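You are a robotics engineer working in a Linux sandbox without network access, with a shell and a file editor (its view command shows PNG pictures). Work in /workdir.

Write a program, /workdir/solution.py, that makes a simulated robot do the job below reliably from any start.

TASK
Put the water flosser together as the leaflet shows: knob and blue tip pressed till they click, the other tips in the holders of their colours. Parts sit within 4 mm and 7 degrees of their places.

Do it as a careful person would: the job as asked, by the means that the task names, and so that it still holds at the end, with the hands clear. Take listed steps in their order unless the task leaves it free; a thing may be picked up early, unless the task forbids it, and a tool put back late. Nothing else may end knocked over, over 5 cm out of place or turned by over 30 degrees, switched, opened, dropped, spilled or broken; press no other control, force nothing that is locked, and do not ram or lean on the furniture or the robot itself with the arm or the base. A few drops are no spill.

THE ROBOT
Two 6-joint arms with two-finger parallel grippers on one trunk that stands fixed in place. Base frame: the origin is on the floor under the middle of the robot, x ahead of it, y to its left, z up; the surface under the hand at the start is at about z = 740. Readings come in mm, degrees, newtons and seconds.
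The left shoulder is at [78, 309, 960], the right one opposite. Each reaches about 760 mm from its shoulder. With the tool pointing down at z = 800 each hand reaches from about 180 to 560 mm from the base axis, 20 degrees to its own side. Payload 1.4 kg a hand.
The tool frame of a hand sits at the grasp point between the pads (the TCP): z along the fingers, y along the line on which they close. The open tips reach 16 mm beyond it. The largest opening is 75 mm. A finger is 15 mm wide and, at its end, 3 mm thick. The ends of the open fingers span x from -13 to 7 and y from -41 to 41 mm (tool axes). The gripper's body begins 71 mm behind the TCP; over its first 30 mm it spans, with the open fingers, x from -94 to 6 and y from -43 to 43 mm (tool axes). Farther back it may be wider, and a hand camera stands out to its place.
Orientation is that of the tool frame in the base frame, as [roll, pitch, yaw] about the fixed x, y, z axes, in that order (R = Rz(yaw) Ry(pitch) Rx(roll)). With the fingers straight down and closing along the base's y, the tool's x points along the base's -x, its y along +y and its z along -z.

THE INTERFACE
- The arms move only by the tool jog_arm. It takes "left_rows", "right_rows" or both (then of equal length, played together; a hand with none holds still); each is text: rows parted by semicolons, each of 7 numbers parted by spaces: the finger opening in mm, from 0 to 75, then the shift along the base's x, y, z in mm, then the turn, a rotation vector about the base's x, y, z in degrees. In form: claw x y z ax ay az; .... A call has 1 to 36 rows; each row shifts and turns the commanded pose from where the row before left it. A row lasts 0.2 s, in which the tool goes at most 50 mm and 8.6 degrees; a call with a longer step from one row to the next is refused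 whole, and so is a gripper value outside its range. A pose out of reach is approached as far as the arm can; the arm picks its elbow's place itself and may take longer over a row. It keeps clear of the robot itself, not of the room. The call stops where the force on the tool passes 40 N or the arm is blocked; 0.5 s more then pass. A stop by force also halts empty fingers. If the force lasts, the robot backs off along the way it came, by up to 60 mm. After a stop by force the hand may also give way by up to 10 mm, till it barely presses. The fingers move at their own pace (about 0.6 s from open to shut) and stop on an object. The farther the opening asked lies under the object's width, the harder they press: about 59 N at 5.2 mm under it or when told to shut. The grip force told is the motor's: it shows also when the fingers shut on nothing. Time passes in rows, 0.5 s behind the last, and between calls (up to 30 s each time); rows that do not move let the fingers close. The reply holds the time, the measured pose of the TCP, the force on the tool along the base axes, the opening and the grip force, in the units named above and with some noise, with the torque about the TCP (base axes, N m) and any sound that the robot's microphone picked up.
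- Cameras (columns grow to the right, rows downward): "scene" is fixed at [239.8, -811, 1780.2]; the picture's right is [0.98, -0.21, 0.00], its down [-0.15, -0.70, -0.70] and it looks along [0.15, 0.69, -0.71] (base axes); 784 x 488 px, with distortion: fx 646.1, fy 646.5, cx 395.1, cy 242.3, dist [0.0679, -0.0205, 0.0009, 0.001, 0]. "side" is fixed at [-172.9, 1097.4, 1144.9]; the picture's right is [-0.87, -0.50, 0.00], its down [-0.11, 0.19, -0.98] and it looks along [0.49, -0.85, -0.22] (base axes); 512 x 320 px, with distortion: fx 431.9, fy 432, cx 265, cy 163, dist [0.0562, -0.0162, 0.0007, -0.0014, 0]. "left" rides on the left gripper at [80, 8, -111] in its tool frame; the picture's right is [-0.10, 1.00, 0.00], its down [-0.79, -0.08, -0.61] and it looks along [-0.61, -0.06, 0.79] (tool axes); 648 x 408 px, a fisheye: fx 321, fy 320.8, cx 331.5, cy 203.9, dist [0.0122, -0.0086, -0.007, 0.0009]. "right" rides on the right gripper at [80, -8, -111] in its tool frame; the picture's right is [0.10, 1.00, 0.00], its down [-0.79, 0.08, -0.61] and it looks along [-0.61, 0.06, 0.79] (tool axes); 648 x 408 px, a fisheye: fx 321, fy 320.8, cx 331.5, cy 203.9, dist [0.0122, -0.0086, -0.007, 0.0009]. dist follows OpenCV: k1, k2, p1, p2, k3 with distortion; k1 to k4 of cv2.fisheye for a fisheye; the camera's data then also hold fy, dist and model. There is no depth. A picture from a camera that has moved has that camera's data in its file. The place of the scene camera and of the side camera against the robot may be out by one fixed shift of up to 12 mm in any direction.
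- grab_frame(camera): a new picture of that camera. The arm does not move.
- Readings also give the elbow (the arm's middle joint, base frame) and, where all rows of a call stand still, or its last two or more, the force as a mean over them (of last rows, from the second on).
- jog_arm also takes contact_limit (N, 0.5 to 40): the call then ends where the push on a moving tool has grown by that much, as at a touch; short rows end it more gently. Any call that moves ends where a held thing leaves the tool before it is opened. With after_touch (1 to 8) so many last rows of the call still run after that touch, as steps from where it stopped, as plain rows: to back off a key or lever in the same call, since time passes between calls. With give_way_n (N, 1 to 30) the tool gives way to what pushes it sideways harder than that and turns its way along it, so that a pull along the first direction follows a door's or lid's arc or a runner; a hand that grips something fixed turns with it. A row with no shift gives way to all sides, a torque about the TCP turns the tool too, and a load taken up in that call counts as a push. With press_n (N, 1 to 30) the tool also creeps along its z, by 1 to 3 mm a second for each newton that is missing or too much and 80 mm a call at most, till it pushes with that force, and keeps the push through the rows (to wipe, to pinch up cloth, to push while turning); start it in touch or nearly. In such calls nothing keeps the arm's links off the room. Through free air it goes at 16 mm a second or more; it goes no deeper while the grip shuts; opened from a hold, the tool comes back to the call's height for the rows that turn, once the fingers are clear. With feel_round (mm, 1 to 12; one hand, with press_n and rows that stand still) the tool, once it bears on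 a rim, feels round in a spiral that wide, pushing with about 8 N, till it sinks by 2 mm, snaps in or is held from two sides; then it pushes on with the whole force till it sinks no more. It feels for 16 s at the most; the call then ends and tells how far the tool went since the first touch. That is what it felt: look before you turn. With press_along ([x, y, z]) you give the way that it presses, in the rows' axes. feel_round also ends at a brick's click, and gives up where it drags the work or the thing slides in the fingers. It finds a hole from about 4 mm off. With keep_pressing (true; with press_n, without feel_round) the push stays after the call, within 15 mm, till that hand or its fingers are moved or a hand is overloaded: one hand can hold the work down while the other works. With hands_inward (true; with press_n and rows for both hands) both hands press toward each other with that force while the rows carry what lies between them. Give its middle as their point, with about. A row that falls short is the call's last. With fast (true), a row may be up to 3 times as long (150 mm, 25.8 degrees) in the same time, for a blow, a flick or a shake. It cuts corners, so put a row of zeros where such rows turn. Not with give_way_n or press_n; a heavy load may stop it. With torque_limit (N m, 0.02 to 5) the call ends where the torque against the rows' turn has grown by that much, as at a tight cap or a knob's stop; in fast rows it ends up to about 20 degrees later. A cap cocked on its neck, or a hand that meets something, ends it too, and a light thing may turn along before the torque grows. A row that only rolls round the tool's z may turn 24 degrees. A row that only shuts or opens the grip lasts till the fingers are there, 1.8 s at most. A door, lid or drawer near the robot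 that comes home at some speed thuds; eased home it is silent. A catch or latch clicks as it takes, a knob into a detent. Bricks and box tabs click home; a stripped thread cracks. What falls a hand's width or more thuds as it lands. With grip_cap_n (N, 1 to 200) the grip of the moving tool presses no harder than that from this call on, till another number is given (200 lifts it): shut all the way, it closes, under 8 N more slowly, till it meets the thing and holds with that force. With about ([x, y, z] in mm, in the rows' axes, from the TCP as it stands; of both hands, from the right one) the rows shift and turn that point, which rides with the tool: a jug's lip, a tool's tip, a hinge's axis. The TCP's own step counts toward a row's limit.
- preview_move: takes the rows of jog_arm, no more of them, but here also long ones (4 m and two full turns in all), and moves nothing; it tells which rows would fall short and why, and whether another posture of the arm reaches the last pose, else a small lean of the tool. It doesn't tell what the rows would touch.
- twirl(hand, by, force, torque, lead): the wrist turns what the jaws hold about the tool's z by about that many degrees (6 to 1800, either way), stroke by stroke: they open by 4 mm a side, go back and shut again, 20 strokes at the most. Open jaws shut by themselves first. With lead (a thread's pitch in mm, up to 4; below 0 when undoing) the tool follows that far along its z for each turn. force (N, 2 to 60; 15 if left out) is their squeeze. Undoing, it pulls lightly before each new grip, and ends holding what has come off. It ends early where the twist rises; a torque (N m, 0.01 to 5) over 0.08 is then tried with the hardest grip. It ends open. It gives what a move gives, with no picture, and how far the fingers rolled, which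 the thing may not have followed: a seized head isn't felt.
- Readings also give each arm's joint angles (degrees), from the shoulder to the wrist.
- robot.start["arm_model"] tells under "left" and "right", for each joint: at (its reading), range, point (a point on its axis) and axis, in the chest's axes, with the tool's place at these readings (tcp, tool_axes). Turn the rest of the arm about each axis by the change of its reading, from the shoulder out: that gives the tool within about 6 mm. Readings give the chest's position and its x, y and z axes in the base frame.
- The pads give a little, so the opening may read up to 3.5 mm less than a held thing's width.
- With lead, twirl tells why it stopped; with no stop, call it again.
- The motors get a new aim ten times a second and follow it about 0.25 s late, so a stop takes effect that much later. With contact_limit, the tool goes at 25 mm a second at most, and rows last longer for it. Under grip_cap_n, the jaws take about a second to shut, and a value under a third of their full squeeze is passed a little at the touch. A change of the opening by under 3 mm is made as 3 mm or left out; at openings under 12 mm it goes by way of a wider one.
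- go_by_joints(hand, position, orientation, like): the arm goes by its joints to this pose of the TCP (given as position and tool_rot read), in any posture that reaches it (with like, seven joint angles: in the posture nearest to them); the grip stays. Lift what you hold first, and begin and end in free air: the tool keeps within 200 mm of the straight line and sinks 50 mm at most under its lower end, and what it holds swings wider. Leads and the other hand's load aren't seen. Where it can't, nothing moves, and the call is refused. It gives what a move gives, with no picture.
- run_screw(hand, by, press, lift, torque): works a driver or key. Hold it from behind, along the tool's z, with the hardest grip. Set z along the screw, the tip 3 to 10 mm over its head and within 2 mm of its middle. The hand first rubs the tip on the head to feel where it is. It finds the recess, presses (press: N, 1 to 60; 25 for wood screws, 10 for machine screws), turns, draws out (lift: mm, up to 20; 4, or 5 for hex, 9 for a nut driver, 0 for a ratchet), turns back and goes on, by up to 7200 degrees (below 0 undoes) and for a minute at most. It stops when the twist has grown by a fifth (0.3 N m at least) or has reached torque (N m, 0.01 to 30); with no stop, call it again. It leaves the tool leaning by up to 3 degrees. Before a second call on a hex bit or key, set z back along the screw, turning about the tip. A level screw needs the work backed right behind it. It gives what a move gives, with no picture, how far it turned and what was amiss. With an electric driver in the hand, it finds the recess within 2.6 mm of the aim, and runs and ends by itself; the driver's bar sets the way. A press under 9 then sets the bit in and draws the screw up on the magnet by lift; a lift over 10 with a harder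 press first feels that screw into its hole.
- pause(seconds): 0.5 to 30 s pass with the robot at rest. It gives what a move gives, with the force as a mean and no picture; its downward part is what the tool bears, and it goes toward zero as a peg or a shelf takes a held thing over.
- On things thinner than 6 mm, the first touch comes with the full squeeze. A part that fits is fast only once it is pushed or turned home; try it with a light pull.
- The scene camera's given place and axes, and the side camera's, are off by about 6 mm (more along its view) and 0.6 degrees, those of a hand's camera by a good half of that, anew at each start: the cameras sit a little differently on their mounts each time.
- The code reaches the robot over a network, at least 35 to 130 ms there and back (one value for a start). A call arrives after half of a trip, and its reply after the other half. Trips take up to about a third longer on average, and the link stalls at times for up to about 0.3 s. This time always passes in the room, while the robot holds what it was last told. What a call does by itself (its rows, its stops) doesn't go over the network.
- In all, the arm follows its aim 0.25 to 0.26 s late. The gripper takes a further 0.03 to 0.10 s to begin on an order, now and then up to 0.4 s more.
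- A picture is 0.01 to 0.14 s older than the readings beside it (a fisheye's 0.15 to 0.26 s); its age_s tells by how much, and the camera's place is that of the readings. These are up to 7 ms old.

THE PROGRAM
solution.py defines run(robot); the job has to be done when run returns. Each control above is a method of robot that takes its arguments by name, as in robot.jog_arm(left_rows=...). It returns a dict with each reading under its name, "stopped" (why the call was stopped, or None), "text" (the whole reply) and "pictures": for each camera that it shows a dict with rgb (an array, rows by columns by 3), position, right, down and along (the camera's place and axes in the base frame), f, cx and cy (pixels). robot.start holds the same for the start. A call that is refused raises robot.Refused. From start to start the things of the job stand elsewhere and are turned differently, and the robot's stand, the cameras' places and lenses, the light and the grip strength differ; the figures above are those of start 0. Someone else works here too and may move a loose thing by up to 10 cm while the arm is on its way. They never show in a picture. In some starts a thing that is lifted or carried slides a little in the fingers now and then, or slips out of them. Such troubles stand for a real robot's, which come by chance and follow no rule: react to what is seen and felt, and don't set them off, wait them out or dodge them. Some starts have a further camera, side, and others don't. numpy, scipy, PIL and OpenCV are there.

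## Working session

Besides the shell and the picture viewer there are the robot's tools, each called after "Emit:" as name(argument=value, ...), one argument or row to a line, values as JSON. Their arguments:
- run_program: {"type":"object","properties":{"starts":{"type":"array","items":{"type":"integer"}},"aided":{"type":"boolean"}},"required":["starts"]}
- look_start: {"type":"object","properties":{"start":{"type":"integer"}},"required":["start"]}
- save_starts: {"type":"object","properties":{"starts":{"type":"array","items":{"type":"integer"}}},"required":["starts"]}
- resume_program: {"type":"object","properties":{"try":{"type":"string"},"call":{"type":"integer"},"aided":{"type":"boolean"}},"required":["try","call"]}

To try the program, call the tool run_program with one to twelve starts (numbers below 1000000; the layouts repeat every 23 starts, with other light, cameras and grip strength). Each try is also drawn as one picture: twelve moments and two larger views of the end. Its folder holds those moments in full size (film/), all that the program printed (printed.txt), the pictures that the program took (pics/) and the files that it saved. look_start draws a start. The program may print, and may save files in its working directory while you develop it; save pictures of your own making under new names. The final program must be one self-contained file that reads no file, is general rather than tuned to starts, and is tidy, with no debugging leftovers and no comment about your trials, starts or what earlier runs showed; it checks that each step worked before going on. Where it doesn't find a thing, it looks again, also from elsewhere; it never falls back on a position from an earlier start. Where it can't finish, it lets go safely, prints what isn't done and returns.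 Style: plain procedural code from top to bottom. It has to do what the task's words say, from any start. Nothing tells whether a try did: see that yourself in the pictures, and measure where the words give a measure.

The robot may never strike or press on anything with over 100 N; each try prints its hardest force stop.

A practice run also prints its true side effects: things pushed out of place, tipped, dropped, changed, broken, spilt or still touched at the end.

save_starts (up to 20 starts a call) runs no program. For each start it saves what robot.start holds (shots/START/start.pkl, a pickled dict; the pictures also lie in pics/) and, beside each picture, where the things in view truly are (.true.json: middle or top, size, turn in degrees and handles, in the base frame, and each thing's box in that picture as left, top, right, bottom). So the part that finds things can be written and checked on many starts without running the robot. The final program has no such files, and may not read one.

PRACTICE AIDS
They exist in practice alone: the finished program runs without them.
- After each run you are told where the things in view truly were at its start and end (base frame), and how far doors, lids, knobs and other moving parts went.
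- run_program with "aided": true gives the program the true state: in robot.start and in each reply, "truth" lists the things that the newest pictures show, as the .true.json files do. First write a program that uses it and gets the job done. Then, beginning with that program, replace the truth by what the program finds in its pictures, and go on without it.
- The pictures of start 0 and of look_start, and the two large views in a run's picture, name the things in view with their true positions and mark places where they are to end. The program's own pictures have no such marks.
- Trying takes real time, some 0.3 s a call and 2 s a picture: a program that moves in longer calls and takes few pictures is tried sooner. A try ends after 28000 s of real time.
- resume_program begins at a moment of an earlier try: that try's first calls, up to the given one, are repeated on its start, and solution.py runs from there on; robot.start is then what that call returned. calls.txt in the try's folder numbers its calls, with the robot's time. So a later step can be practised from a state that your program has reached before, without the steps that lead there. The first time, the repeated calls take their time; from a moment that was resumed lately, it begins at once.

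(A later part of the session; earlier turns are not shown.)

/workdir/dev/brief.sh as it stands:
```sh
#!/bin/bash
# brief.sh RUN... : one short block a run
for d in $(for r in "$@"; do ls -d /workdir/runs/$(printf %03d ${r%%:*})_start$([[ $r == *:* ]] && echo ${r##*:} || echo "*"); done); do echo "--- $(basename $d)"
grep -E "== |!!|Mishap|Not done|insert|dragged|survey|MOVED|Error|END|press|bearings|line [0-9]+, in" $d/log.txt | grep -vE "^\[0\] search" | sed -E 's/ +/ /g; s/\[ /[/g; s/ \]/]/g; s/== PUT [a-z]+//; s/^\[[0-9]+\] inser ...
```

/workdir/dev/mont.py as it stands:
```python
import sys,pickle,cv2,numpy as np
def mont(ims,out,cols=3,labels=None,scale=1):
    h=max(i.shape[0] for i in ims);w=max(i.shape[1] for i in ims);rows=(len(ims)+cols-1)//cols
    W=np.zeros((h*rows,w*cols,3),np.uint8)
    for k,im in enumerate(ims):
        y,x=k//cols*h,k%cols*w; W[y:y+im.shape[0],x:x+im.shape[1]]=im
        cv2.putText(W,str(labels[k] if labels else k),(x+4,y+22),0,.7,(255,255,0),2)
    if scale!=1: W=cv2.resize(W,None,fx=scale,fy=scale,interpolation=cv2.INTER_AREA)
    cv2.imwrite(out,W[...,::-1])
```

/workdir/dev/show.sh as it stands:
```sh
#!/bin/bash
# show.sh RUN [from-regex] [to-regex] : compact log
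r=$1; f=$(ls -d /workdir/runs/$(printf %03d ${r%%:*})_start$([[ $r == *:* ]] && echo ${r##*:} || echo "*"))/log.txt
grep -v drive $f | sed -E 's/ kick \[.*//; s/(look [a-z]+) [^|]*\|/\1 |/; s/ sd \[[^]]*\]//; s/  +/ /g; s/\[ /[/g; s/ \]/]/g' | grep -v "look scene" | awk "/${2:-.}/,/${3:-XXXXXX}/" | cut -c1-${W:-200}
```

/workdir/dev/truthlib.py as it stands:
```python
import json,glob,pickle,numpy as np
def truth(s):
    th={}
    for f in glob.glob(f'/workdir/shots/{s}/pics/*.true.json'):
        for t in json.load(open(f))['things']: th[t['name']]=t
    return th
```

```bash
cd /workdir; W=2500 dev/brief.sh 23:107 23:116; ls runs/023_start107 | head -20; cat dev/ov.py dev/det.py dev/lib.py
```

```text
--- 023_start107
[8] ROUND['knob', 'tank', 'lid', 'wand', 'blue', 'green', 'yellow', 'pink'] [8] base R50/20: 1.8 Mishap: the base was not where it had been [20] search base True [20] survey no; Mishap: no grip suited the knob [23] survey no; Mishap: no grip suited the knob [26] survey no; Mishap: no grip suited the knob [29] survey no; Mishap: no grip suited the knob [32] survey no; Mishap: no grip suited the knob [35] survey no; Mishap: no grip suited the knob [38] survey no; Mishap: no grip suited the knob [41] survey no; Mishap: no grip suited the knob [48] ROUND['knob', 'tank', 'lid', 'wand', 'blue', 'green', 'yellow', 'pink'] [56] ROUND['knob', 'tank', 'lid', 'wand', 'blue', 'green', 'yellow', 'pink'] [64] ROUND['knob', 'tank', 'lid', 'wand', 'blue', 'green', 'yellow', 'pink'] Not done: knob, tank, lid, wand, blue, green, yellow, pink [65] END real 309 s 

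--- 023_start116
[8] ROUND['knob', 'tank', 'lid', 'wand', 'blue', 'green', 'yellow', 'pink'] [8] base R50/60: 6.1 [26] dragged [626.2 -69.9 170.8] no; [26] base R50/40: 3.3 [44] dragged [559.2 -23.5 -104.7] no; [44] knob L 4/30: 5.9 ins <snap> pr5 OK; [93] tank R55/30: 1.3 ins pr1 ins pr1 Mishap: the right hand was sent out of reach Mishap: the right hand was sent out of reach Mishap: the right hand was sent out of reach ins ins no; [353] search tank True (([534.6, -316.8, 767.6]), 90) MOVED 249 [353] survey no; [353] base L50/30: 1.3 [371] dragged [470.6 -0.7 -66.5] no; Mishap: no grip suited the tank [374] survey no; Mishap: no grip suited the tank [381] survey no; Mishap: no grip suited the tank [389] survey no; Mishap: no grip suited the tank [397] survey no; Mishap: no grip suited the tank [405] survey no; Mishap: no grip suited the tank [413] ROUND['tank', 'lid', 'wand', 'blue', 'green', 'yellow', 'pink'] [421] ROUND['tank', 'lid', 'wand', 'blue', 'green', 'yellow', 'pink'] [429] ROUND['tank', 'lid', 'wand', 'blue', 'green', 'yellow', 'pink'] Not done: tank, lid, wand, blue, green, yellow, pink [430] END real 1085 s 

calls.txt
film
film.png
log.pkl
log.txt
o003.jpg
o004.jpg
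o007.jpg
o008.jpg
o010.jpg
o011.jpg
o013.jpg
o015.jpg
o019.jpg
o020.jpg
o022.jpg
o023.jpg
o025.jpg
o026.jpg
o028.jpg
import sys,glob,cv2
sys.path.insert(0,'/workdir/dev')
from mont import mont
r,_,st=sys.argv[1].partition(':'); d=glob.glob('/workdir/runs/%03d_start%s'%(int(r),st or '*'))[0]
ims=[cv2.imread(d+'/o%03d.jpg'%int(n))[...,::-1] for n in sys.argv[2:]]
mont(ims,'/workdir/pics/m.png',cols=2 if len(ims)<5 else 3,labels=sys.argv[2:],scale=1 if len(ims)<5 else .8)
# det.py RUN:START name call.. : enlarged fit details
from lib import *
load(globals(),'a','b')
r,_,st=sys.argv[1].partition(':'); d=glob.glob('/workdir/runs/%03d_start%s'%(int(r),st or '*'))[0]
log,states,ev=pickle.load(open(d+'/log.pkl','rb')); off=max(s[0] for s in states)-max(i for i,l in enumerate(log) if l[0]=='grab_frame')
ims=[];lab=[]
for a in sys.argv[2:]:
    name,n=a.split('@'); n=int(n)
    _,cam,s=[x for x in states if x[0]==n][0]
    restore(s[0]); read.update(s[1]); opening.update(s[2]); table_tone.update(s[3])
    v=make_view(log[n-off][2]['pictures'][cam],cam)
    ims.append(detail(v,name,380,25)); lab.append(a)
    T=pose(name);H=relative(name,v['node']); m=match(v,name,T,H@cov@H.T+PICTURE_NOISE); print(a,{k:np.round(m[k],2) for k in ('agree','due','total','support','share','surprise')})
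mont(ims,'/workdir/pics/m.png',cols=4,labels=lab)
import sys,pickle,time,glob,json
sys.path.insert(0,'/workdir/dev')
from mont import mont
from truthlib import truth
def load(g,*parts):
    for f in sorted(glob.glob('/workdir/src/[a-z]_*.py')):
        if not parts or f.split('/')[-1][0] in parts: exec(compile(open(f).read(),f,'exec'),g)
    exec(compile(open('/workdir/dev/tools.py').read(),'/workdir/dev/tools.py','exec'),g)
```

```bash
cd /workdir; W=220 dev/show.sh 23:107 '^\[0\]' '^\[26\]'; python dev/ov.py 23:107 8 10 11 13 15 19; cat runs/023_start107/printed.txt | tail -30
```

```text
[0] fingers left True
[0] fingers right True
[0] search base True (array([515.3, -62.3, 740.]), 0) 
[0] search block True (array([328.2, 323. , 740.1]), 0) 
[0] search leaflet True (array([666.6, 29. , 740.4]), 31) 
[0] search tank True (array([477.7, 98.8, 740.]), 0) 
[0] search wand True (array([471.3, 309.7, 740.1]), 0) 
[0] search lid True (array([270.9, -15.1, 740.1]), 0) 
[0] search knob True (array([245.8, -82.7, 740.2]), 0) 
[0] search blue True (array([316.2, 346.7, 746.4]), 0) 
[0] search green True (array([332.1, 304.6, 746.1]), 0) 
[0] search yellow True (array([300.2, 388.4, 746.4]), 1) 
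[0] search pink True (array([348.5, 261.2, 746.2]), 1) 
[3] look left bas:0.1 blo:0.5 lea:0.3 tan:1.0 wan:0.9 pin:0.7
[4] fingers left True
[7] look right bas:0.9 lea:0.3 tan:0.5 lid:1.0 kno:0.9
[8] fingers right True
[8] == ROUND ['knob', 'tank', 'lid', 'wand', 'blue', 'green', 'yellow', 'pink'] 
[8] == TAKE base R50/20: 1.8 (array([509.1, -62.3, 169.1]), array([440., -80., -80.]))
[10] look right | in tool [78.5 9.1 139.7] axis [-19.9 -0. -53.7]
[13] look right | in tool [64.9 12.9 115.6] axis [-19. -0.5 -54.1]
[15] look right | in tool [68.4 12.1 78.5] axis [-19.3 -0.2 -54.]
Mishap: the base was not where it had been
[19] look left | in tool [-242.6 -206.5 227.4] axis [0.4 -0. -57.3]
[20] search base False (array([510.2, -61.9, 739.2]), 0) 
[20] fingers left True
[20] search base True (array([836.3, 84. , 740.]), 0) MOVED 357
[20] search base True (array([836.6, 84.5, 740.]), 0) 
[20] survey 
[20] == STEP knob False
Mishap: no grip suited the knob
[22] look left | in tool [-475. 65.1 229.6] axis [-0. 0.1 -57.3]
[23] fingers left True
[23] survey 
[23] == STEP knob False
Mishap: no grip suited the knob
[25] look left | in tool [-473.2 66.5 229.2] axis [0. -0.1 -57.3]
[26] fingers left True
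Not done: knob, tank, lid, wand, blue, green, yellow, pink
```

View /workdir/pics/m.png

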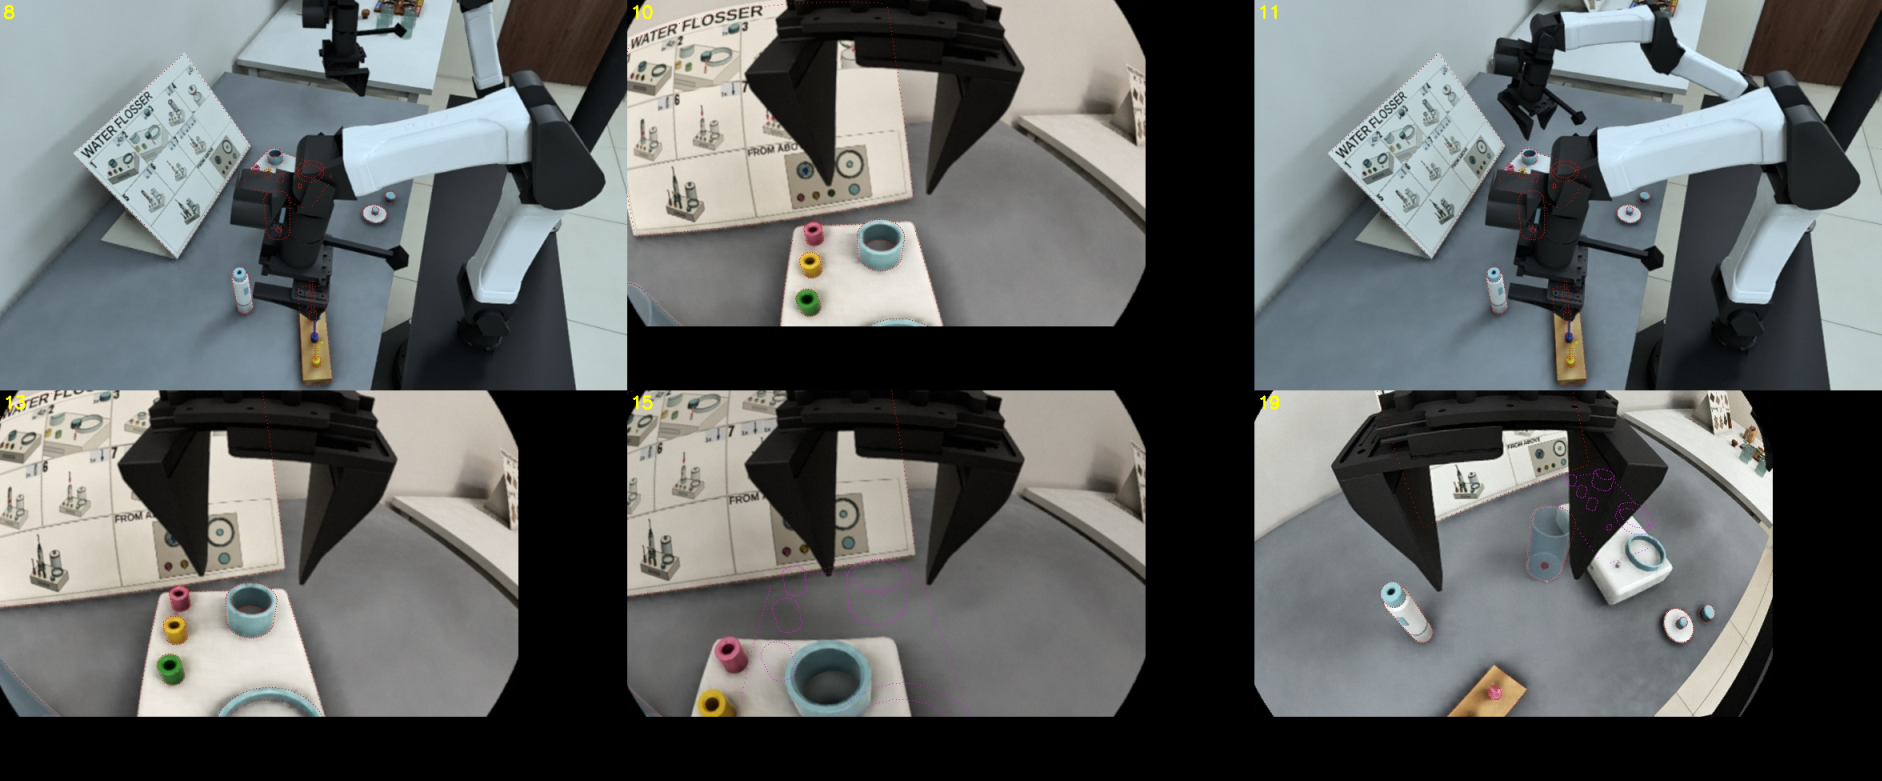

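```bash
cd /workdir; python dev/ov.py 23:107 20 22 23 26; cat dev/tools.py; grep -n "look" runs/023_start107/log.txt | head -30 | cut -c1-200
```

```text
np.set_printoptions(precision=2,suppress=True,linewidth=200)
KEY={'flosser base':'base','tip block':'block','flosser tank':'tank','flosser tank lid':'lid','flosser wand':'wand','pressure knob':'knob','leaflet':'leaflet',**{t+' flosser tip':t for t in TIPS}}
def true_poses(things):
    P={}
    for t in things:
        k=KEY.get(t['name'])
        if not k: continue
        T=shift(*t['centre'][:2],t['foot_top_z'][0])@turn('z',t['yaw'])
        if k in TIPS: T=T@shift(0,2.2,0)
        if k=='leaflet': T=T@shift(0,-96,0)@LEAFLET_LEAN
        P[k]=T
    return P
def reset():
    cov[:]=0;parent.clear();rest.clear();read.clear();missing.clear()
    for v in error.values(): v[:]=0
def overlay(view,s=1):
    im=cv2.resize(view['picture']['rgb'],None,fx=s,fy=s,interpolation=cv2.INTER_CUBIC)
    for n,T in known().items():
        e=outline(view,n,T)
        for p in pixels_of(view,apply(T,e['points'])):
            if np.abs(p).max()<3000: cv2.circle(im,tuple(int(v) for v in np.round((p+.5)*s-.5)),0 if s<2 else 1,(255,0,255) if n in missing else (255,0,0),-1)
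    return im if view['node']=='scene' else np.ascontiguousarray(im[::-1,::-1])
def errs(P):
    o=[]
    for n in THINGS:
        if n not in rest: o.append(n+':NONE')
        elif n in P:
            d=pose(n)[:3,3]-P[n][:3,3]; y=wrap(2*(yaw_of(pose(n))-yaw_of(P[n])))/2 if n=='block' else wrap(yaw_of(pose(n))-yaw_of(P[n]))
            o.append('%s:%.0f'%(n,length(d))+('/%.0f'%y if n in('base','block','leaflet') else '')+('!!' if length(d)>22 else '')+('?' if n in missing else ''))
    return ' '.join(o)
def detail(view,name,size=400,pad=15):
    T=pose(name);e=outline(view,name,T);px=pixels_of(view,apply(T,e['points']))
    if len(px)<3: return np.zeros((size,size,3),np.uint8)
    tg=pixels_of(view,apply(T,e['points']+.1*e['along']))-px;nr=tg[:,::-1]*[1,-1]/length(tg)[:,None]
    nr*=np.sign(((pixels_of(view,apply(T,e['points']+.1*e['across']))-px)*nr).sum(1))[:,None]
    off,ok=seek(view,e['colour'],px,nr,3)
    H,W=view['rgb'].shape[:2];q=np.clip(px,0,[W,H]);c=(q.max(0)+q.min(0))/2;s=size/(np.ptp(q,axis=0).max()+2*pad)
    im=cv2.warpAffine(view['picture']['rgb'],np.array([[s,0,size/2-s*c[0]],[0,s,size/2-s*c[1]]]),(size,size),flags=cv2.INTER_CUBIC)
    f=lambda p:tuple(int(v) for v in np.round(np.clip((p-c)*s+size/2,-9999,9999)))
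    for p,n,o,k in zip(px,nr,off,ok):
        cv2.circle(im,f(p),1,(255,0,0) if not k else (0,255,0) if abs(o)<1 else (255,160,0),-1)
        if k and abs(o)>=1: cv2.circle(im,f(p+o*n),1,(0,0,255),-1)
    return im if view['node']=='scene' else np.ascontiguousarray(im[::-1,::-1])
def layout(s):
    reset(); d=pickle.load(open(f'/workdir/shots/{s}/start.pkl','rb')); start_filter(d)
    P=true_poses(truth(s).values()); P['leaflet']=pickle.load(open('/workdir/dev/leaf.pkl','rb'))[s]
    for n in P: settle(n,None,P[n],[.5]*6)
    return d
def describe(p):
    if not np.isfinite(p['cost']): return '   --     '
    g=p['grip']; return '%s%2.0f/%2.0f:%4.1f'%(p['hand'][0].upper(),p['hold'][0],180-lean_of(g),p['cost'])
16:[3] look left bas:0.1 blo:0.5 lea:0.3 tan:1.0 wan:0.9 pin:0.7
17:[4] look scene blo:1.0 lea:0.9 tan:0.6 wan:0.9 lid:1.0 kno:1.0 blu:0.9 gre:0.9 yel:0.8 pin:0.8
21:[7] look right bas:0.9 lea:0.3 tan:0.5 lid:1.0 kno:0.9
22:[8] look scene bas:0.3 blo:0.9 lea:0.9 wan:0.8 lid:1.0 blu:0.9 yel:0.8
27:[10] look right bas:0.7 lea:0.7 tan:0.2 | in tool [ 78.5   9.1 139.7] axis [-19.9  -0.  -53.7]
28:[11] look scene bas:0.3 blo:0.9 lea:0.9 wan:0.9 lid:1.0 blu:0.9 yel:0.9
30:[13] look right bas:0.8 lea:0.6 tan:0.2 | in tool [ 64.9  12.9 115.6] axis [-19.   -0.5 -54.1]
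32:[15] look right bas:-1.0 lea:0.5 tan:0.1 | in tool [68.4 12.1 78.5] axis [-19.3  -0.2 -54. ]
37:[19] look left blo:0.5 lea:0.3 tan:0.9 wan:0.9 lid:1.0 pin:0.8 | in tool [-242.6 -206.5  227.4] axis [  0.4  -0.  -57.3]
38:[20] look scene blo:1.0 lea:0.9 tan:0.7 wan:1.0 lid:1.0 kno:0.9 blu:0.9 gre:0.9 yel:0.8 pin:0.8
47:[22] look left blo:0.5 lea:0.3 tan:0.9 wan:0.9 lid:1.0 kno:1.0 pin:0.7 | in tool [-475.    65.1  229.6] axis [ -0.    0.1 -57.3]
48:[23] look scene bas:1.0 blo:1.0 lea:0.9 tan:0.8 wan:1.0 lid:1.0 kno:0.9 blu:0.9 gre:0.9 yel:0.9 pin:0.9
54:[25] look left blo:0.5 lea:0.3 tan:1.0 wan:0.9 lid:0.9 kno:1.0 pin:0.7 | in tool [-473.2   66.5  229.2] axis [  0.   -0.1 -57.3]
55:[26] look scene bas:1.0 blo:1.0 lea:0.9 tan:0.6 wan:0.9 lid:1.0 kno:0.9 blu:0.9 gre:0.9 yel:0.8 pin:0.9
61:[28] look left blo:0.5 lea:0.3 tan:1.0 wan:0.9 lid:1.0 kno:1.0 pin:0.8 | in tool [-474.5   64.6  230.5] axis [ -0.1   0.1 -57.3]
62:[29] look scene bas:1.0 blo:1.0 lea:0.9 tan:0.5 wan:1.0 lid:1.0 kno:0.9 blu:0.9 gre:0.9 yel:0.8 pin:0.9
68:[31] look left blo:0.5 lea:0.3 tan:0.9 wan:0.9 lid:1.0 kno:0.7 pin:0.7 | in tool [-474.2   61.1  231. ] axis [ -0.1   0.1 -57.3]
69:[32] look scene bas:1.0 blo:1.0 lea:0.9 tan:0.4 wan:0.9 lid:1.0 kno:0.9 blu:0.9 gre:0.9 yel:0.8 pin:0.9
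75:[34] look left blo:0.5 lea:0.3 tan:1.0 wan:0.9 lid:1.0 kno:0.8 pin:0.8 | in tool [-475.    62.6  230.4] axis [ -0.   -0.1 -57.3]
76:[35] look scene bas:1.0 blo:1.0 lea:0.9 tan:0.5 wan:0.9 lid:1.0 kno:0.9 blu:0.9 gre:0.9 yel:0.8 pin:0.9
82:[37] look left blo:0.5 lea:0.3 tan:0.9 wan:0.9 lid:1.0 kno:0.7 pin:0.8 | in tool [-473.6   61.3  232.4] axis [ -0.2  -0.  -57.3]
83:[38] look scene bas:1.0 blo:1.0 lea:0.9 tan:0.5 wan:0.9 lid:1.0 kno:0.9 blu:0.9 gre:0.9 yel:0.8 pin:0.9
89:[40] look left blo:0.6 lea:0.3 tan:1.0 wan:0.9 lid:1.0 pin:0.8 | in tool [-477.2   60.7  228.7] axis [  0.2  -0.  -57.3]
90:[41] look scene bas:1.0 blo:1.0 lea:0.9 tan:0.4 wan:1.0 lid:1.0 kno:0.9 blu:0.8 gre:0.9 yel:0.8 pin:0.9
96:[43] look left blo:0.6 lea:0.3 tan:1.0 wan:0.9 lid:1.0 kno:0.6 pin:0.8 | in tool [-475.5   61.4  227.8] axis [  0.2  -0.1 -57.3]
97:[44] look scene bas:1.0 blo:1.0 lea:0.9 tan:0.4 wan:1.0 lid:1.0 kno:1.0 blu:0.9 gre:0.9 yel:0.8 pin:0.9
101:[47] look right lea:0.3 tan:0.4 lid:1.0 kno:1.0 | in tool [-544.7   85.4  234.4] axis [ -0.5   0.1 -57.3]
102:[48] look scene bas:1.0 blo:0.9 lea:0.9 wan:0.8 lid:1.0 kno:0.9 blu:0.9 yel:0.8
107:[51] look left blo:0.6 lea:0.3 tan:0.9 wan:0.9 lid:1.0 pin:0.8 | in tool [-474.9   57.1  228.3] axis [  0.1  -0.1 -57.3]
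108:[52] look scene bas:1.0 blo:1.0 lea:0.9 tan:0.3 wan:0.9 lid:1.0 kno:1.0 blu:0.9 gre:0.9 yel:0.8 pin:0.9
```

View /workdir/pics/m.png

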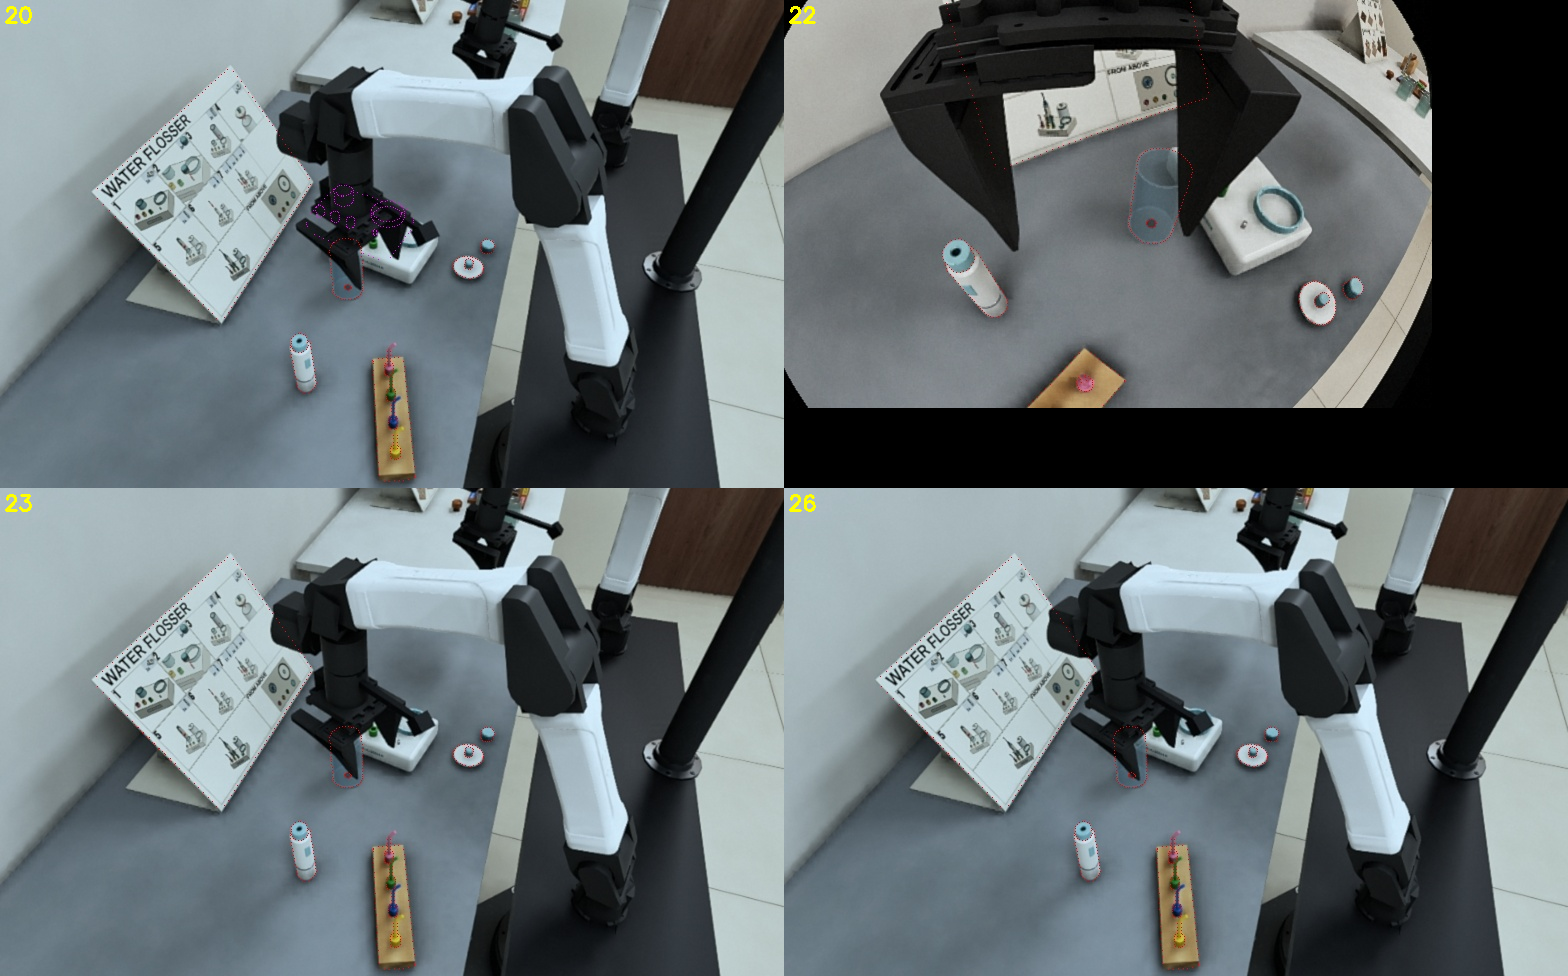

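```bash
cd /workdir; W=170 dev/show.sh 23:116 '^\[93\]' '^\[353\]' | sed -E 's/(bas|blo|lea|wan|lid|kno|blu|gre|yel|pin):[-0-9.]+ //g' | head -150
```

```text
[93] == STEP knob True
[93] == TAKE tank R55/30: 1.3 
[96] look right | in tool [66.3 1.2 201.4] axis [-28.9 0.1 -49.5]
[99] look right | in tool [23.9 1.5 136.] axis [-28.2 -0. -49.9]
[101] look right | in tool [28.9 0.3 97.4] axis [-28.6 -0.1 -49.7]
[103] look right | in tool [29.5 -1.6 66.4] axis [-28.7 0.1 -49.6]
[106] home [0.2 -1.7 -0.4] calls 3 res [0.2 0.3 0.7]
[107] look right | in tool [29.1 1.5 66.8] axis [-28.5 -0.6 -49.7]
[108] claw (0, 25) 57.4 25.5
[109] look right | at [-113.1 76. -42.6] lean 0.4 | in tool [28.8 1.3 67.2] axis [-28.3 -1. -49.8]
[111] look right | at [-112.3 76.4 -2.4] lean 0.7 | in tool [28.8 1.3 67.2] axis [-28.3 -1. -49.8]
[111] == PUT tank
[113] look right | at [2.7 0.1 82.5] lean 0.5 | in tool [28.9 1.3 67.1] axis [-28.3 -1. -49.8]
[116] look right | at [6.6 3.2 37.9] lean 2.8 | in tool [28.8 1.3 67.1] axis [-28.3 -1. -49.8]
[119] look right | at [-2.1 -0.3 31.8] lean 2.5 | in tool [34.6 0.6 58.7] axis [-32.3 -0.6 -47.4]
[131] home [3.7 1.1 -13.8] calls 12 res [3.4 2.2 14.6]
[132] look right | at [3.9 1.1 30.6] lean 2.4 | in tool [35.6 -1.2 59.9] axis [-32.4 0.6 -47.2]
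[144] home [-2.3 -0.3 -12.6] calls 12 res [6.9 2.4 12.2]
[145] look right | at [7.2 3.1 30.3] lean 2.1 | in tool [35.9 -1.2 59.8] axis [-32.6 0.6 -47.1]
[157] home [-5.6 -2.3 -12.3] calls 12 res [6.3 3.2 12.3]
[158] look right | at [7.5 3.2 30.4] lean 1.5 | in tool [36.1 -1.2 59.9] axis [-32.8 0.7 -47.]
[158] insert, gap 18.4
[160] look right | at [7.7 3.8 29.7] lean 1.6 | in tool [36.4 -1.2 60.] axis [-33. 0.8 -46.9]
[161] press calls 1 at [6.5 1.8 30.5] F [-5.1, -2.5, 6.3] [0.14, -0.13, 0.04]
[162] look right | at [6.3 2.2 30.2] lean 2.0 | in tool [36.5 -1.2 60.1] axis [-33.1 0.8 -46.7]
[166] look right | at [3. 0.2 29.] lean 1.7 | in tool [36.4 -1.2 60.1] axis [-33.1 0.8 -46.7]
[169] look right | at [2.7 -0. 31.6] lean 1.1 | in tool [36.7 -1.3 56.] axis [-33.8 0.8 -46.2]
[181] home [-1.1 0.8 -13.6] calls 12 res [10.4 5.8 13.7]
[182] look right | at [9.2 4.3 31.9] lean 5.1 | in tool [37.1 -1.3 55.7] axis [-33.9 0.8 -46.2]
[194] home [-7.6 -3.6 -13.9] calls 12 res [15.2 9.7 13.5]
[195] look right | at [14.6 7.7 32.2] lean 11.9 | in tool [37.5 -1.3 55.1] axis [-33.9 0.8 -46.2]
[207] home [-13. -7. -14.2] calls 12 res [17.3 10.1 19.6]
[208] look right | at [17.5 10.2 37.1] lean 23.7 | in tool [37.6 -1.3 54.9] axis [-34. 0.8 -46.1]
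[208] insert, gap 25.1
[211] look right | at [34.7 19.7 38.1] lean 28.9 | in tool [37.7 -1.3 54.8] axis [-34. 0.8 -46.1]
[212] press calls 1 at [33.9 17.1 36.6] F [-4.8, -1.6, 15.2] [0.12, 0.28, -0.06]
[213] look right | at [32. 17.7 37.1] lean 28.4 | in tool [37.7 -1.3 54.8] axis [-34. 0.8 -46.1]
[217] look right | at [22.3 14.4 33.4] lean 5.4 | in tool [37.7 -1.3 54.8] axis [-34. 0.8 -46.1]
[220] look right | at [21.4 13.3 34.5] lean 6.1 | in tool [37.7 -1.3 54.8] axis [-34.1 0.8 -46.1]
[232] home [-21.5 -13.3 -16.5] calls 12 res [22.3 12.4 25.4]
[233] look right | at [23.7 11.6 42.9] lean 22.6 | in tool [37.7 -1.3 54.9] axis [-34. 0.8 -46.1]
[245] home [-23.9 -11.7 -24.9] calls 12 res [18.8 8.7 43.4]
[246] look right | at [19.8 6.8 60.5] lean 45.0 | in tool [37.7 -1.3 54.9] axis [-34. 0.8 -46.1]
Mishap: the right hand was sent out of reach
[247] == PUT tank
[249] look right | at [-38.2 -31.4 41.2] lean 9.6 | in tool [37.7 -1.3 54.9] axis [-34.1 0.8 -46.1]
[252] look right | at [-52.8 -37.4 -9.] lean 12.6 | in tool [37.7 -1.3 54.9] axis [-34.1 0.8 -46.1]
[255] look right | at [-44.2 -30.9 -1.4] lean 10.6 | in tool [37.7 -1.3 54.8] axis [-34.1 0.8 -46.1]
Mishap: the right hand was sent out of reach
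[258] look right | at [-87. -56.2 18.1] lean 21.5 | in tool [37.8 -1.3 54.8] axis [-34.1 0.8 -46.1]
[258] == PUT tank
[260] look right | at [-24.9 -15.5 52.3] lean 7.3 | in tool [37.9 -1.3 54.6] axis [-34.1 0.9 -46.]
[263] look right | at [-35. -13.8 -9.4] lean 7.4 | in tool [37.9 -1.3 54.6] axis [-34.1 0.9 -46.]
[266] look right | at [-24.4 -8. -0.9] lean 5.4 | in tool [37.8 -1.3 54.7] axis [-34.1 0.9 -46.]
Mishap: the right hand was sent out of reach
[270] look right | at [-53.5 -19.2 12.4] lean 18.9 | in tool [37.8 -1.3 54.7] axis [-34.1 0.9 -46.]
[270] == PUT tank
[272] look right | at [-24. -9.2 44.6] lean 6.4 | in tool [37.8 -1.3 54.7] axis [-34.1 0.9 -46.]
[275] look right | at [-14.8 -5. 11.4] lean 2.5 | in tool [37.8 -1.3 54.7] axis [-34.1 0.9 -46.]
[278] look right | at [-8.8 -2.2 10.6] lean 1.8 | in tool [37.9 -1.3 54.7] axis [-34.2 0.9 -46.]
[290] home [10.5 3.2 7.4] calls 12 res [-0.1 0.3 -1.]
[291] look right | at [1.8 -0.4 16.7] lean 8.7 | in tool [37.9 -1.3 54.7] axis [-34.2 0.9 -46.]
[303] home [-0.2 1.3 1.3] calls 12 res [-3. -2.4 -3.6]
[304] look right | at [-1.8 -1. 14.4] lean 9.4 | in tool [37.9 -1.3 54.7] axis [-34.2 0.9 -46.]
[312] home [3.5 2. 3.6] calls 8 res [-0.3 -0.2 -0.2]
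[313] look right | at [1.2 1.3 17.5] lean 8.1 | in tool [37.9 -1.3 54.7] axis [-34.2 0.9 -46.]
[313] insert, gap 5.5
[316] look right | at [-12.4 -7.5 -7.5] lean 11.7 | in tool [37.9 -1.3 54.7] axis [-34.2 0.9 -46.]
[316] press calls 0 at [-12.4 -7.5 -7.5] F [-4.2, -1.9, 3.7] [-0.03, 0.29, 0.05]
[317] look right | at [-12.8 -8.2 -7.5] lean 11.7 | in tool [37.9 -1.3 54.6] axis [-34.2 0.9 -46.]
[322] look right | at [-8.6 -5.9 4.4] lean 2.2 | in tool [37.9 -1.3 54.7] axis [-34.2 0.9 -46.]
[325] home [10.5 6.9 13.6] calls 3 res [-0.5 -0.5 -1.2]
[326] look right | at [1.5 2.1 16.6] lean 2.3 | in tool [37.9 -1.3 54.7] axis [-34.2 0.9 -46.]
[333] home [0.1 -1.2 1.4] calls 7 res [-0.4 -0.3 -1.7]
[334] look right | at [0.6 2.2 16.] lean 2.5 | in tool [37.9 -1.3 54.7] axis [-34.2 0.9 -46.]
[336] home [1.1 -1.3 2.] calls 2 res [-0.4 -0.1 -1.9]
[337] look right | at [1.4 0.5 16.3] lean 2.4 | in tool [37.9 -1.3 54.6] axis [-34.2 0.9 -46.]
[337] insert, gap 4.3
[340] look right | at [-7.8 -5.4 -4.6] lean 4.7 | in tool [37.9 -1.3 54.7] axis [-34.2 0.9 -46.]
[340] press calls 0 at [-7.8 -5.4 -4.6] F [0.5, 0.7, 5.1] [0.01, 0.27, 0.05]
[342] claw (72.8,) 72.6 0.1
[344] look right | at [0. 0. 0.] lean 0.0
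[345] == STEP tank False
[348] look left | at [0. 0. 0.] lean 0.0
[349] fingers left True
[349] search tank False (array([568.4, -70.1, 784.3]), 0) 
[352] look right | at [0. 0. 0.] lean 0.0
[353] fingers right True
```

```bash
cd /workdir; python dev/ov.py 23:116 113 114 116 117 119 132; grep -E "^\[(11[0-9]|12[0-9]|13[0-2])\]" runs/023_start116/log.txt | cut -c1-260
```

```text
[110]    drive r n2 go [ 0.2  0.1 40. ] res [0.1 0.5 0.9] dq [ 0.03 -0.14  0.08 -0.16 -0.02 -0.06] F [-0.7 -0.4 -3.7]
[111] look right bas:0.9 blo:0.9 lea:0.4 wan:0.4 kno:0.7 blu:1.0 gre:1.0 yel:0.8 pin:0.9 | at [-112.3   76.4   -2.4] lean 0.7 sd [0.4 0.3 0.3] | in tool [28.8  1.3 67.2] axis [-28.3  -1.  -49.8]
[111] == PUT tank
[112]    drive r n3 go [113.  -74.8  79.8] res [ 2.1 -0.4  3.7] dq [-0.1   0.33 -1.35  0.86  0.11 -0.  ] F [-8.8 -3.6 -3. ]
[113] look right bas:0.8 blo:1.0 lea:0.4 wan:0.9 lid:1.0 gre:0.8 pin:1.0 | at [ 2.7  0.1 82.5] lean 0.5 sd [0.4 0.3 0.4] | in tool [28.9  1.3 67.1] axis [-28.3  -1.  -49.8]
[114] look scene bas:0.3 blo:1.0 lea:1.0 wan:0.8 blu:0.9 gre:0.9 yel:0.9 | at [ 2.7  0.1 82.5] lean 0.5 sd [0.4 0.3 0.4]
[115]    drive r n3 go [  1.6   1.5 -47.1] res [0.5 1.1 4. ] dq [ 0.17 -0.42 -0.04 -0.07  0.29  0.07] F [ 7.6  3.9 -0.7]
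[116] look right bas:0.8 blo:0.9 lea:0.3 wan:0.9 lid:0.9 kno:0.8 pin:0.8 | at [ 6.6  3.2 37.9] lean 2.8 sd [0.4 0.3 0.3] | in tool [28.8  1.3 67.1] axis [-28.3  -1.  -49.8]
[117]    drive r n1 go [ -2.2  -1.3 -18.6] res [0.7 3.6 6.2] dq [ 0.2  -0.73  0.17 -0.5  -0.35  0.12] F [-6.3 -2.6  1.6]
[118] look scene bas:0.2 blo:1.0 lea:1.0 tan:0.5 wan:0.8 blu:0.9 gre:0.9 yel:0.8 | at [-2.3  0.4 32.4] lean 2.4 sd [0.8 1.3 1.4]
[119] look right bas:0.8 blo:0.9 lea:0.3 wan:0.9 lid:0.9 kno:0.9 blu:0.9 gre:1.0 pin:1.0 | at [-2.1 -0.3 31.8] lean 2.5 sd [0.8 1.2 1.3] | in tool [34.6  0.6 58.7] axis [-32.3  -0.6 -47.4]
[120]    drive r n1 go [  3.7   1.1 -13.8] res [-3.  -0.1 13.1] dq [ 0.14 -1.58 -0.25  1.62  0.11  0.05] F [-2.6 -0.9  7.1]
[121]    drive r n1 go [  2.7   0.1 -13. ] res [-0.8 -1.  13.1] dq [-0.04 -1.29 -0.73  1.7   0.1   0.07] F [ 0.9  0.3 10.6]
[122]    drive r n1 go [  0.4   0.9 -13.1] res [ 0.6  0.9 12.9] dq [ 0.03 -0.96 -1.19  1.64 -0.08 -0.03] F [ 0.5 -0.5  9.9]
[131]    home [  3.7   1.1 -13.8] calls 12 res [ 3.4  2.2 14.6] kick [1.2 2.2 0.5 2.2 0.8 2.2] rub [0.3 0.3 0.3 0.9 0.8 0.8] dr [ 0.1  0.   0.3 -0.5  0.1  0. ]
[132] look right bas:0.8 blo:0.8 lea:0.3 tan:0.4 wan:0.8 lid:0.9 kno:0.7 blu:1.0 gre:0.9 pin:1.0 | at [ 3.9  1.1 30.6] lean 2.4 sd [0.6 0.4 0.6] | in tool [35.6 -1.2 59.9] axis [-32.4   0.6 -47.2][ WARN:0@0.014] global loadsave.cpp:275 findDecoder imread_('/workdir/runs/023_start116/o117.jpg'): can't open/read file: check file path/integrity
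Traceback (most recent call last):
  File "/workdir/dev/ov.py", line 5, in <module>
    ims=[cv2.imread(d+'/o%03d.jpg'%int(n))[...,::-1] for n in sys.argv[2:]]
         ~~~~~~~~~~~~~~~~~~~~~~~~~~~~~~~~~^^^^^^^^^^
TypeError: 'NoneType' object is not subscriptable
```

View /workdir/pics/m.png

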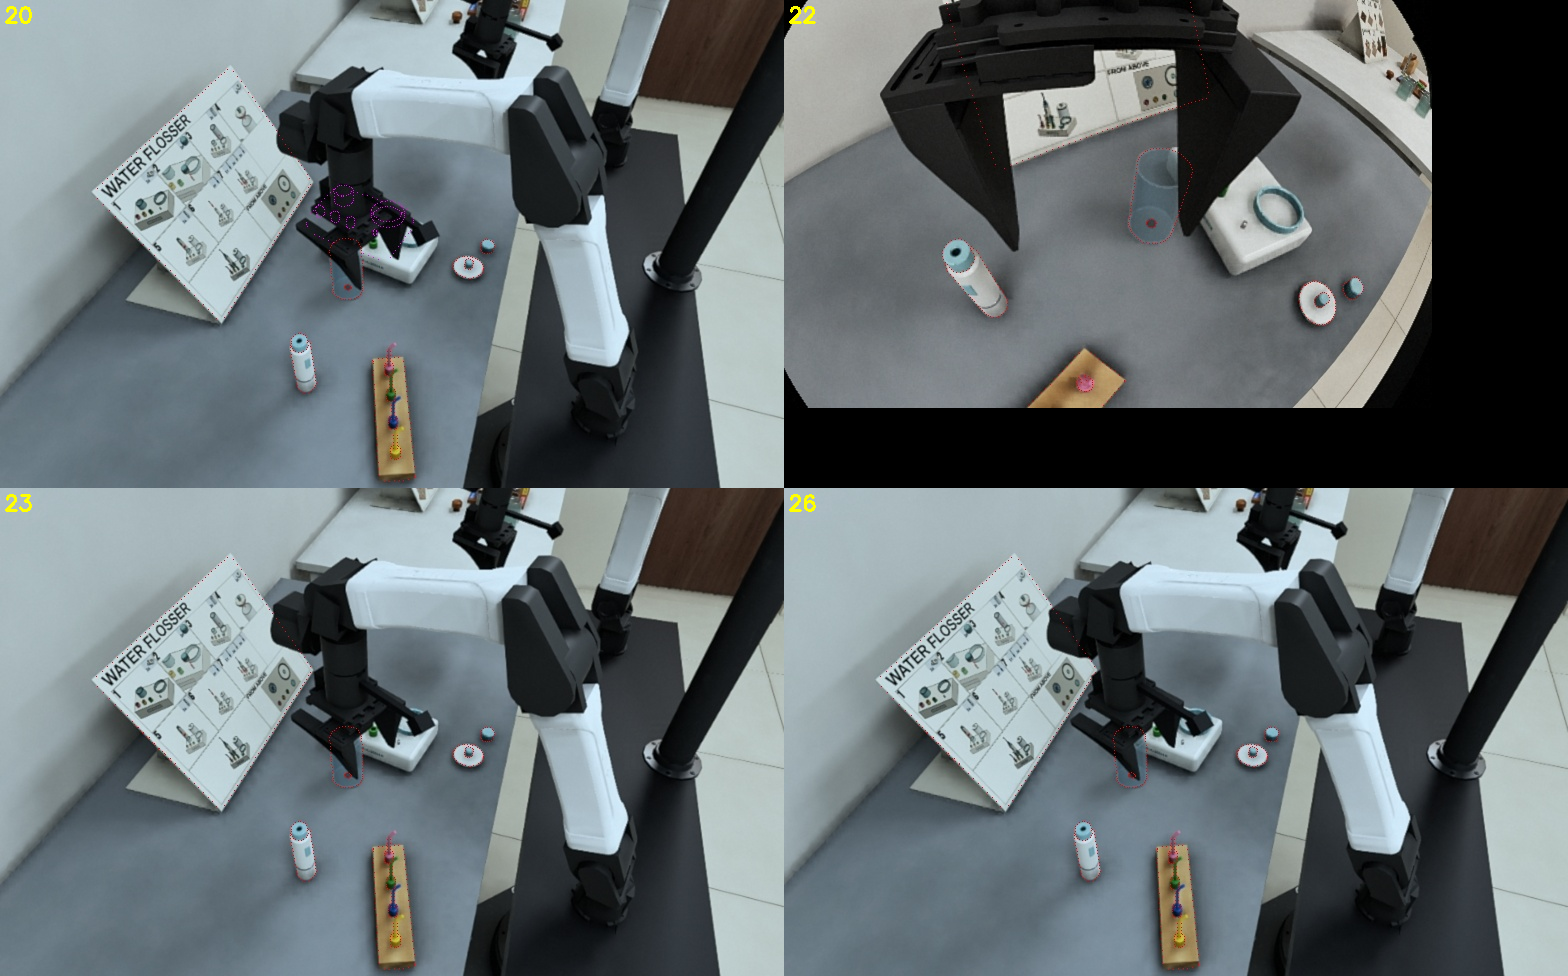

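```bash
cd /workdir; python dev/ov.py 23:116 107 109 111 113 114 116 118 119 132
```

```text
(no output)
```

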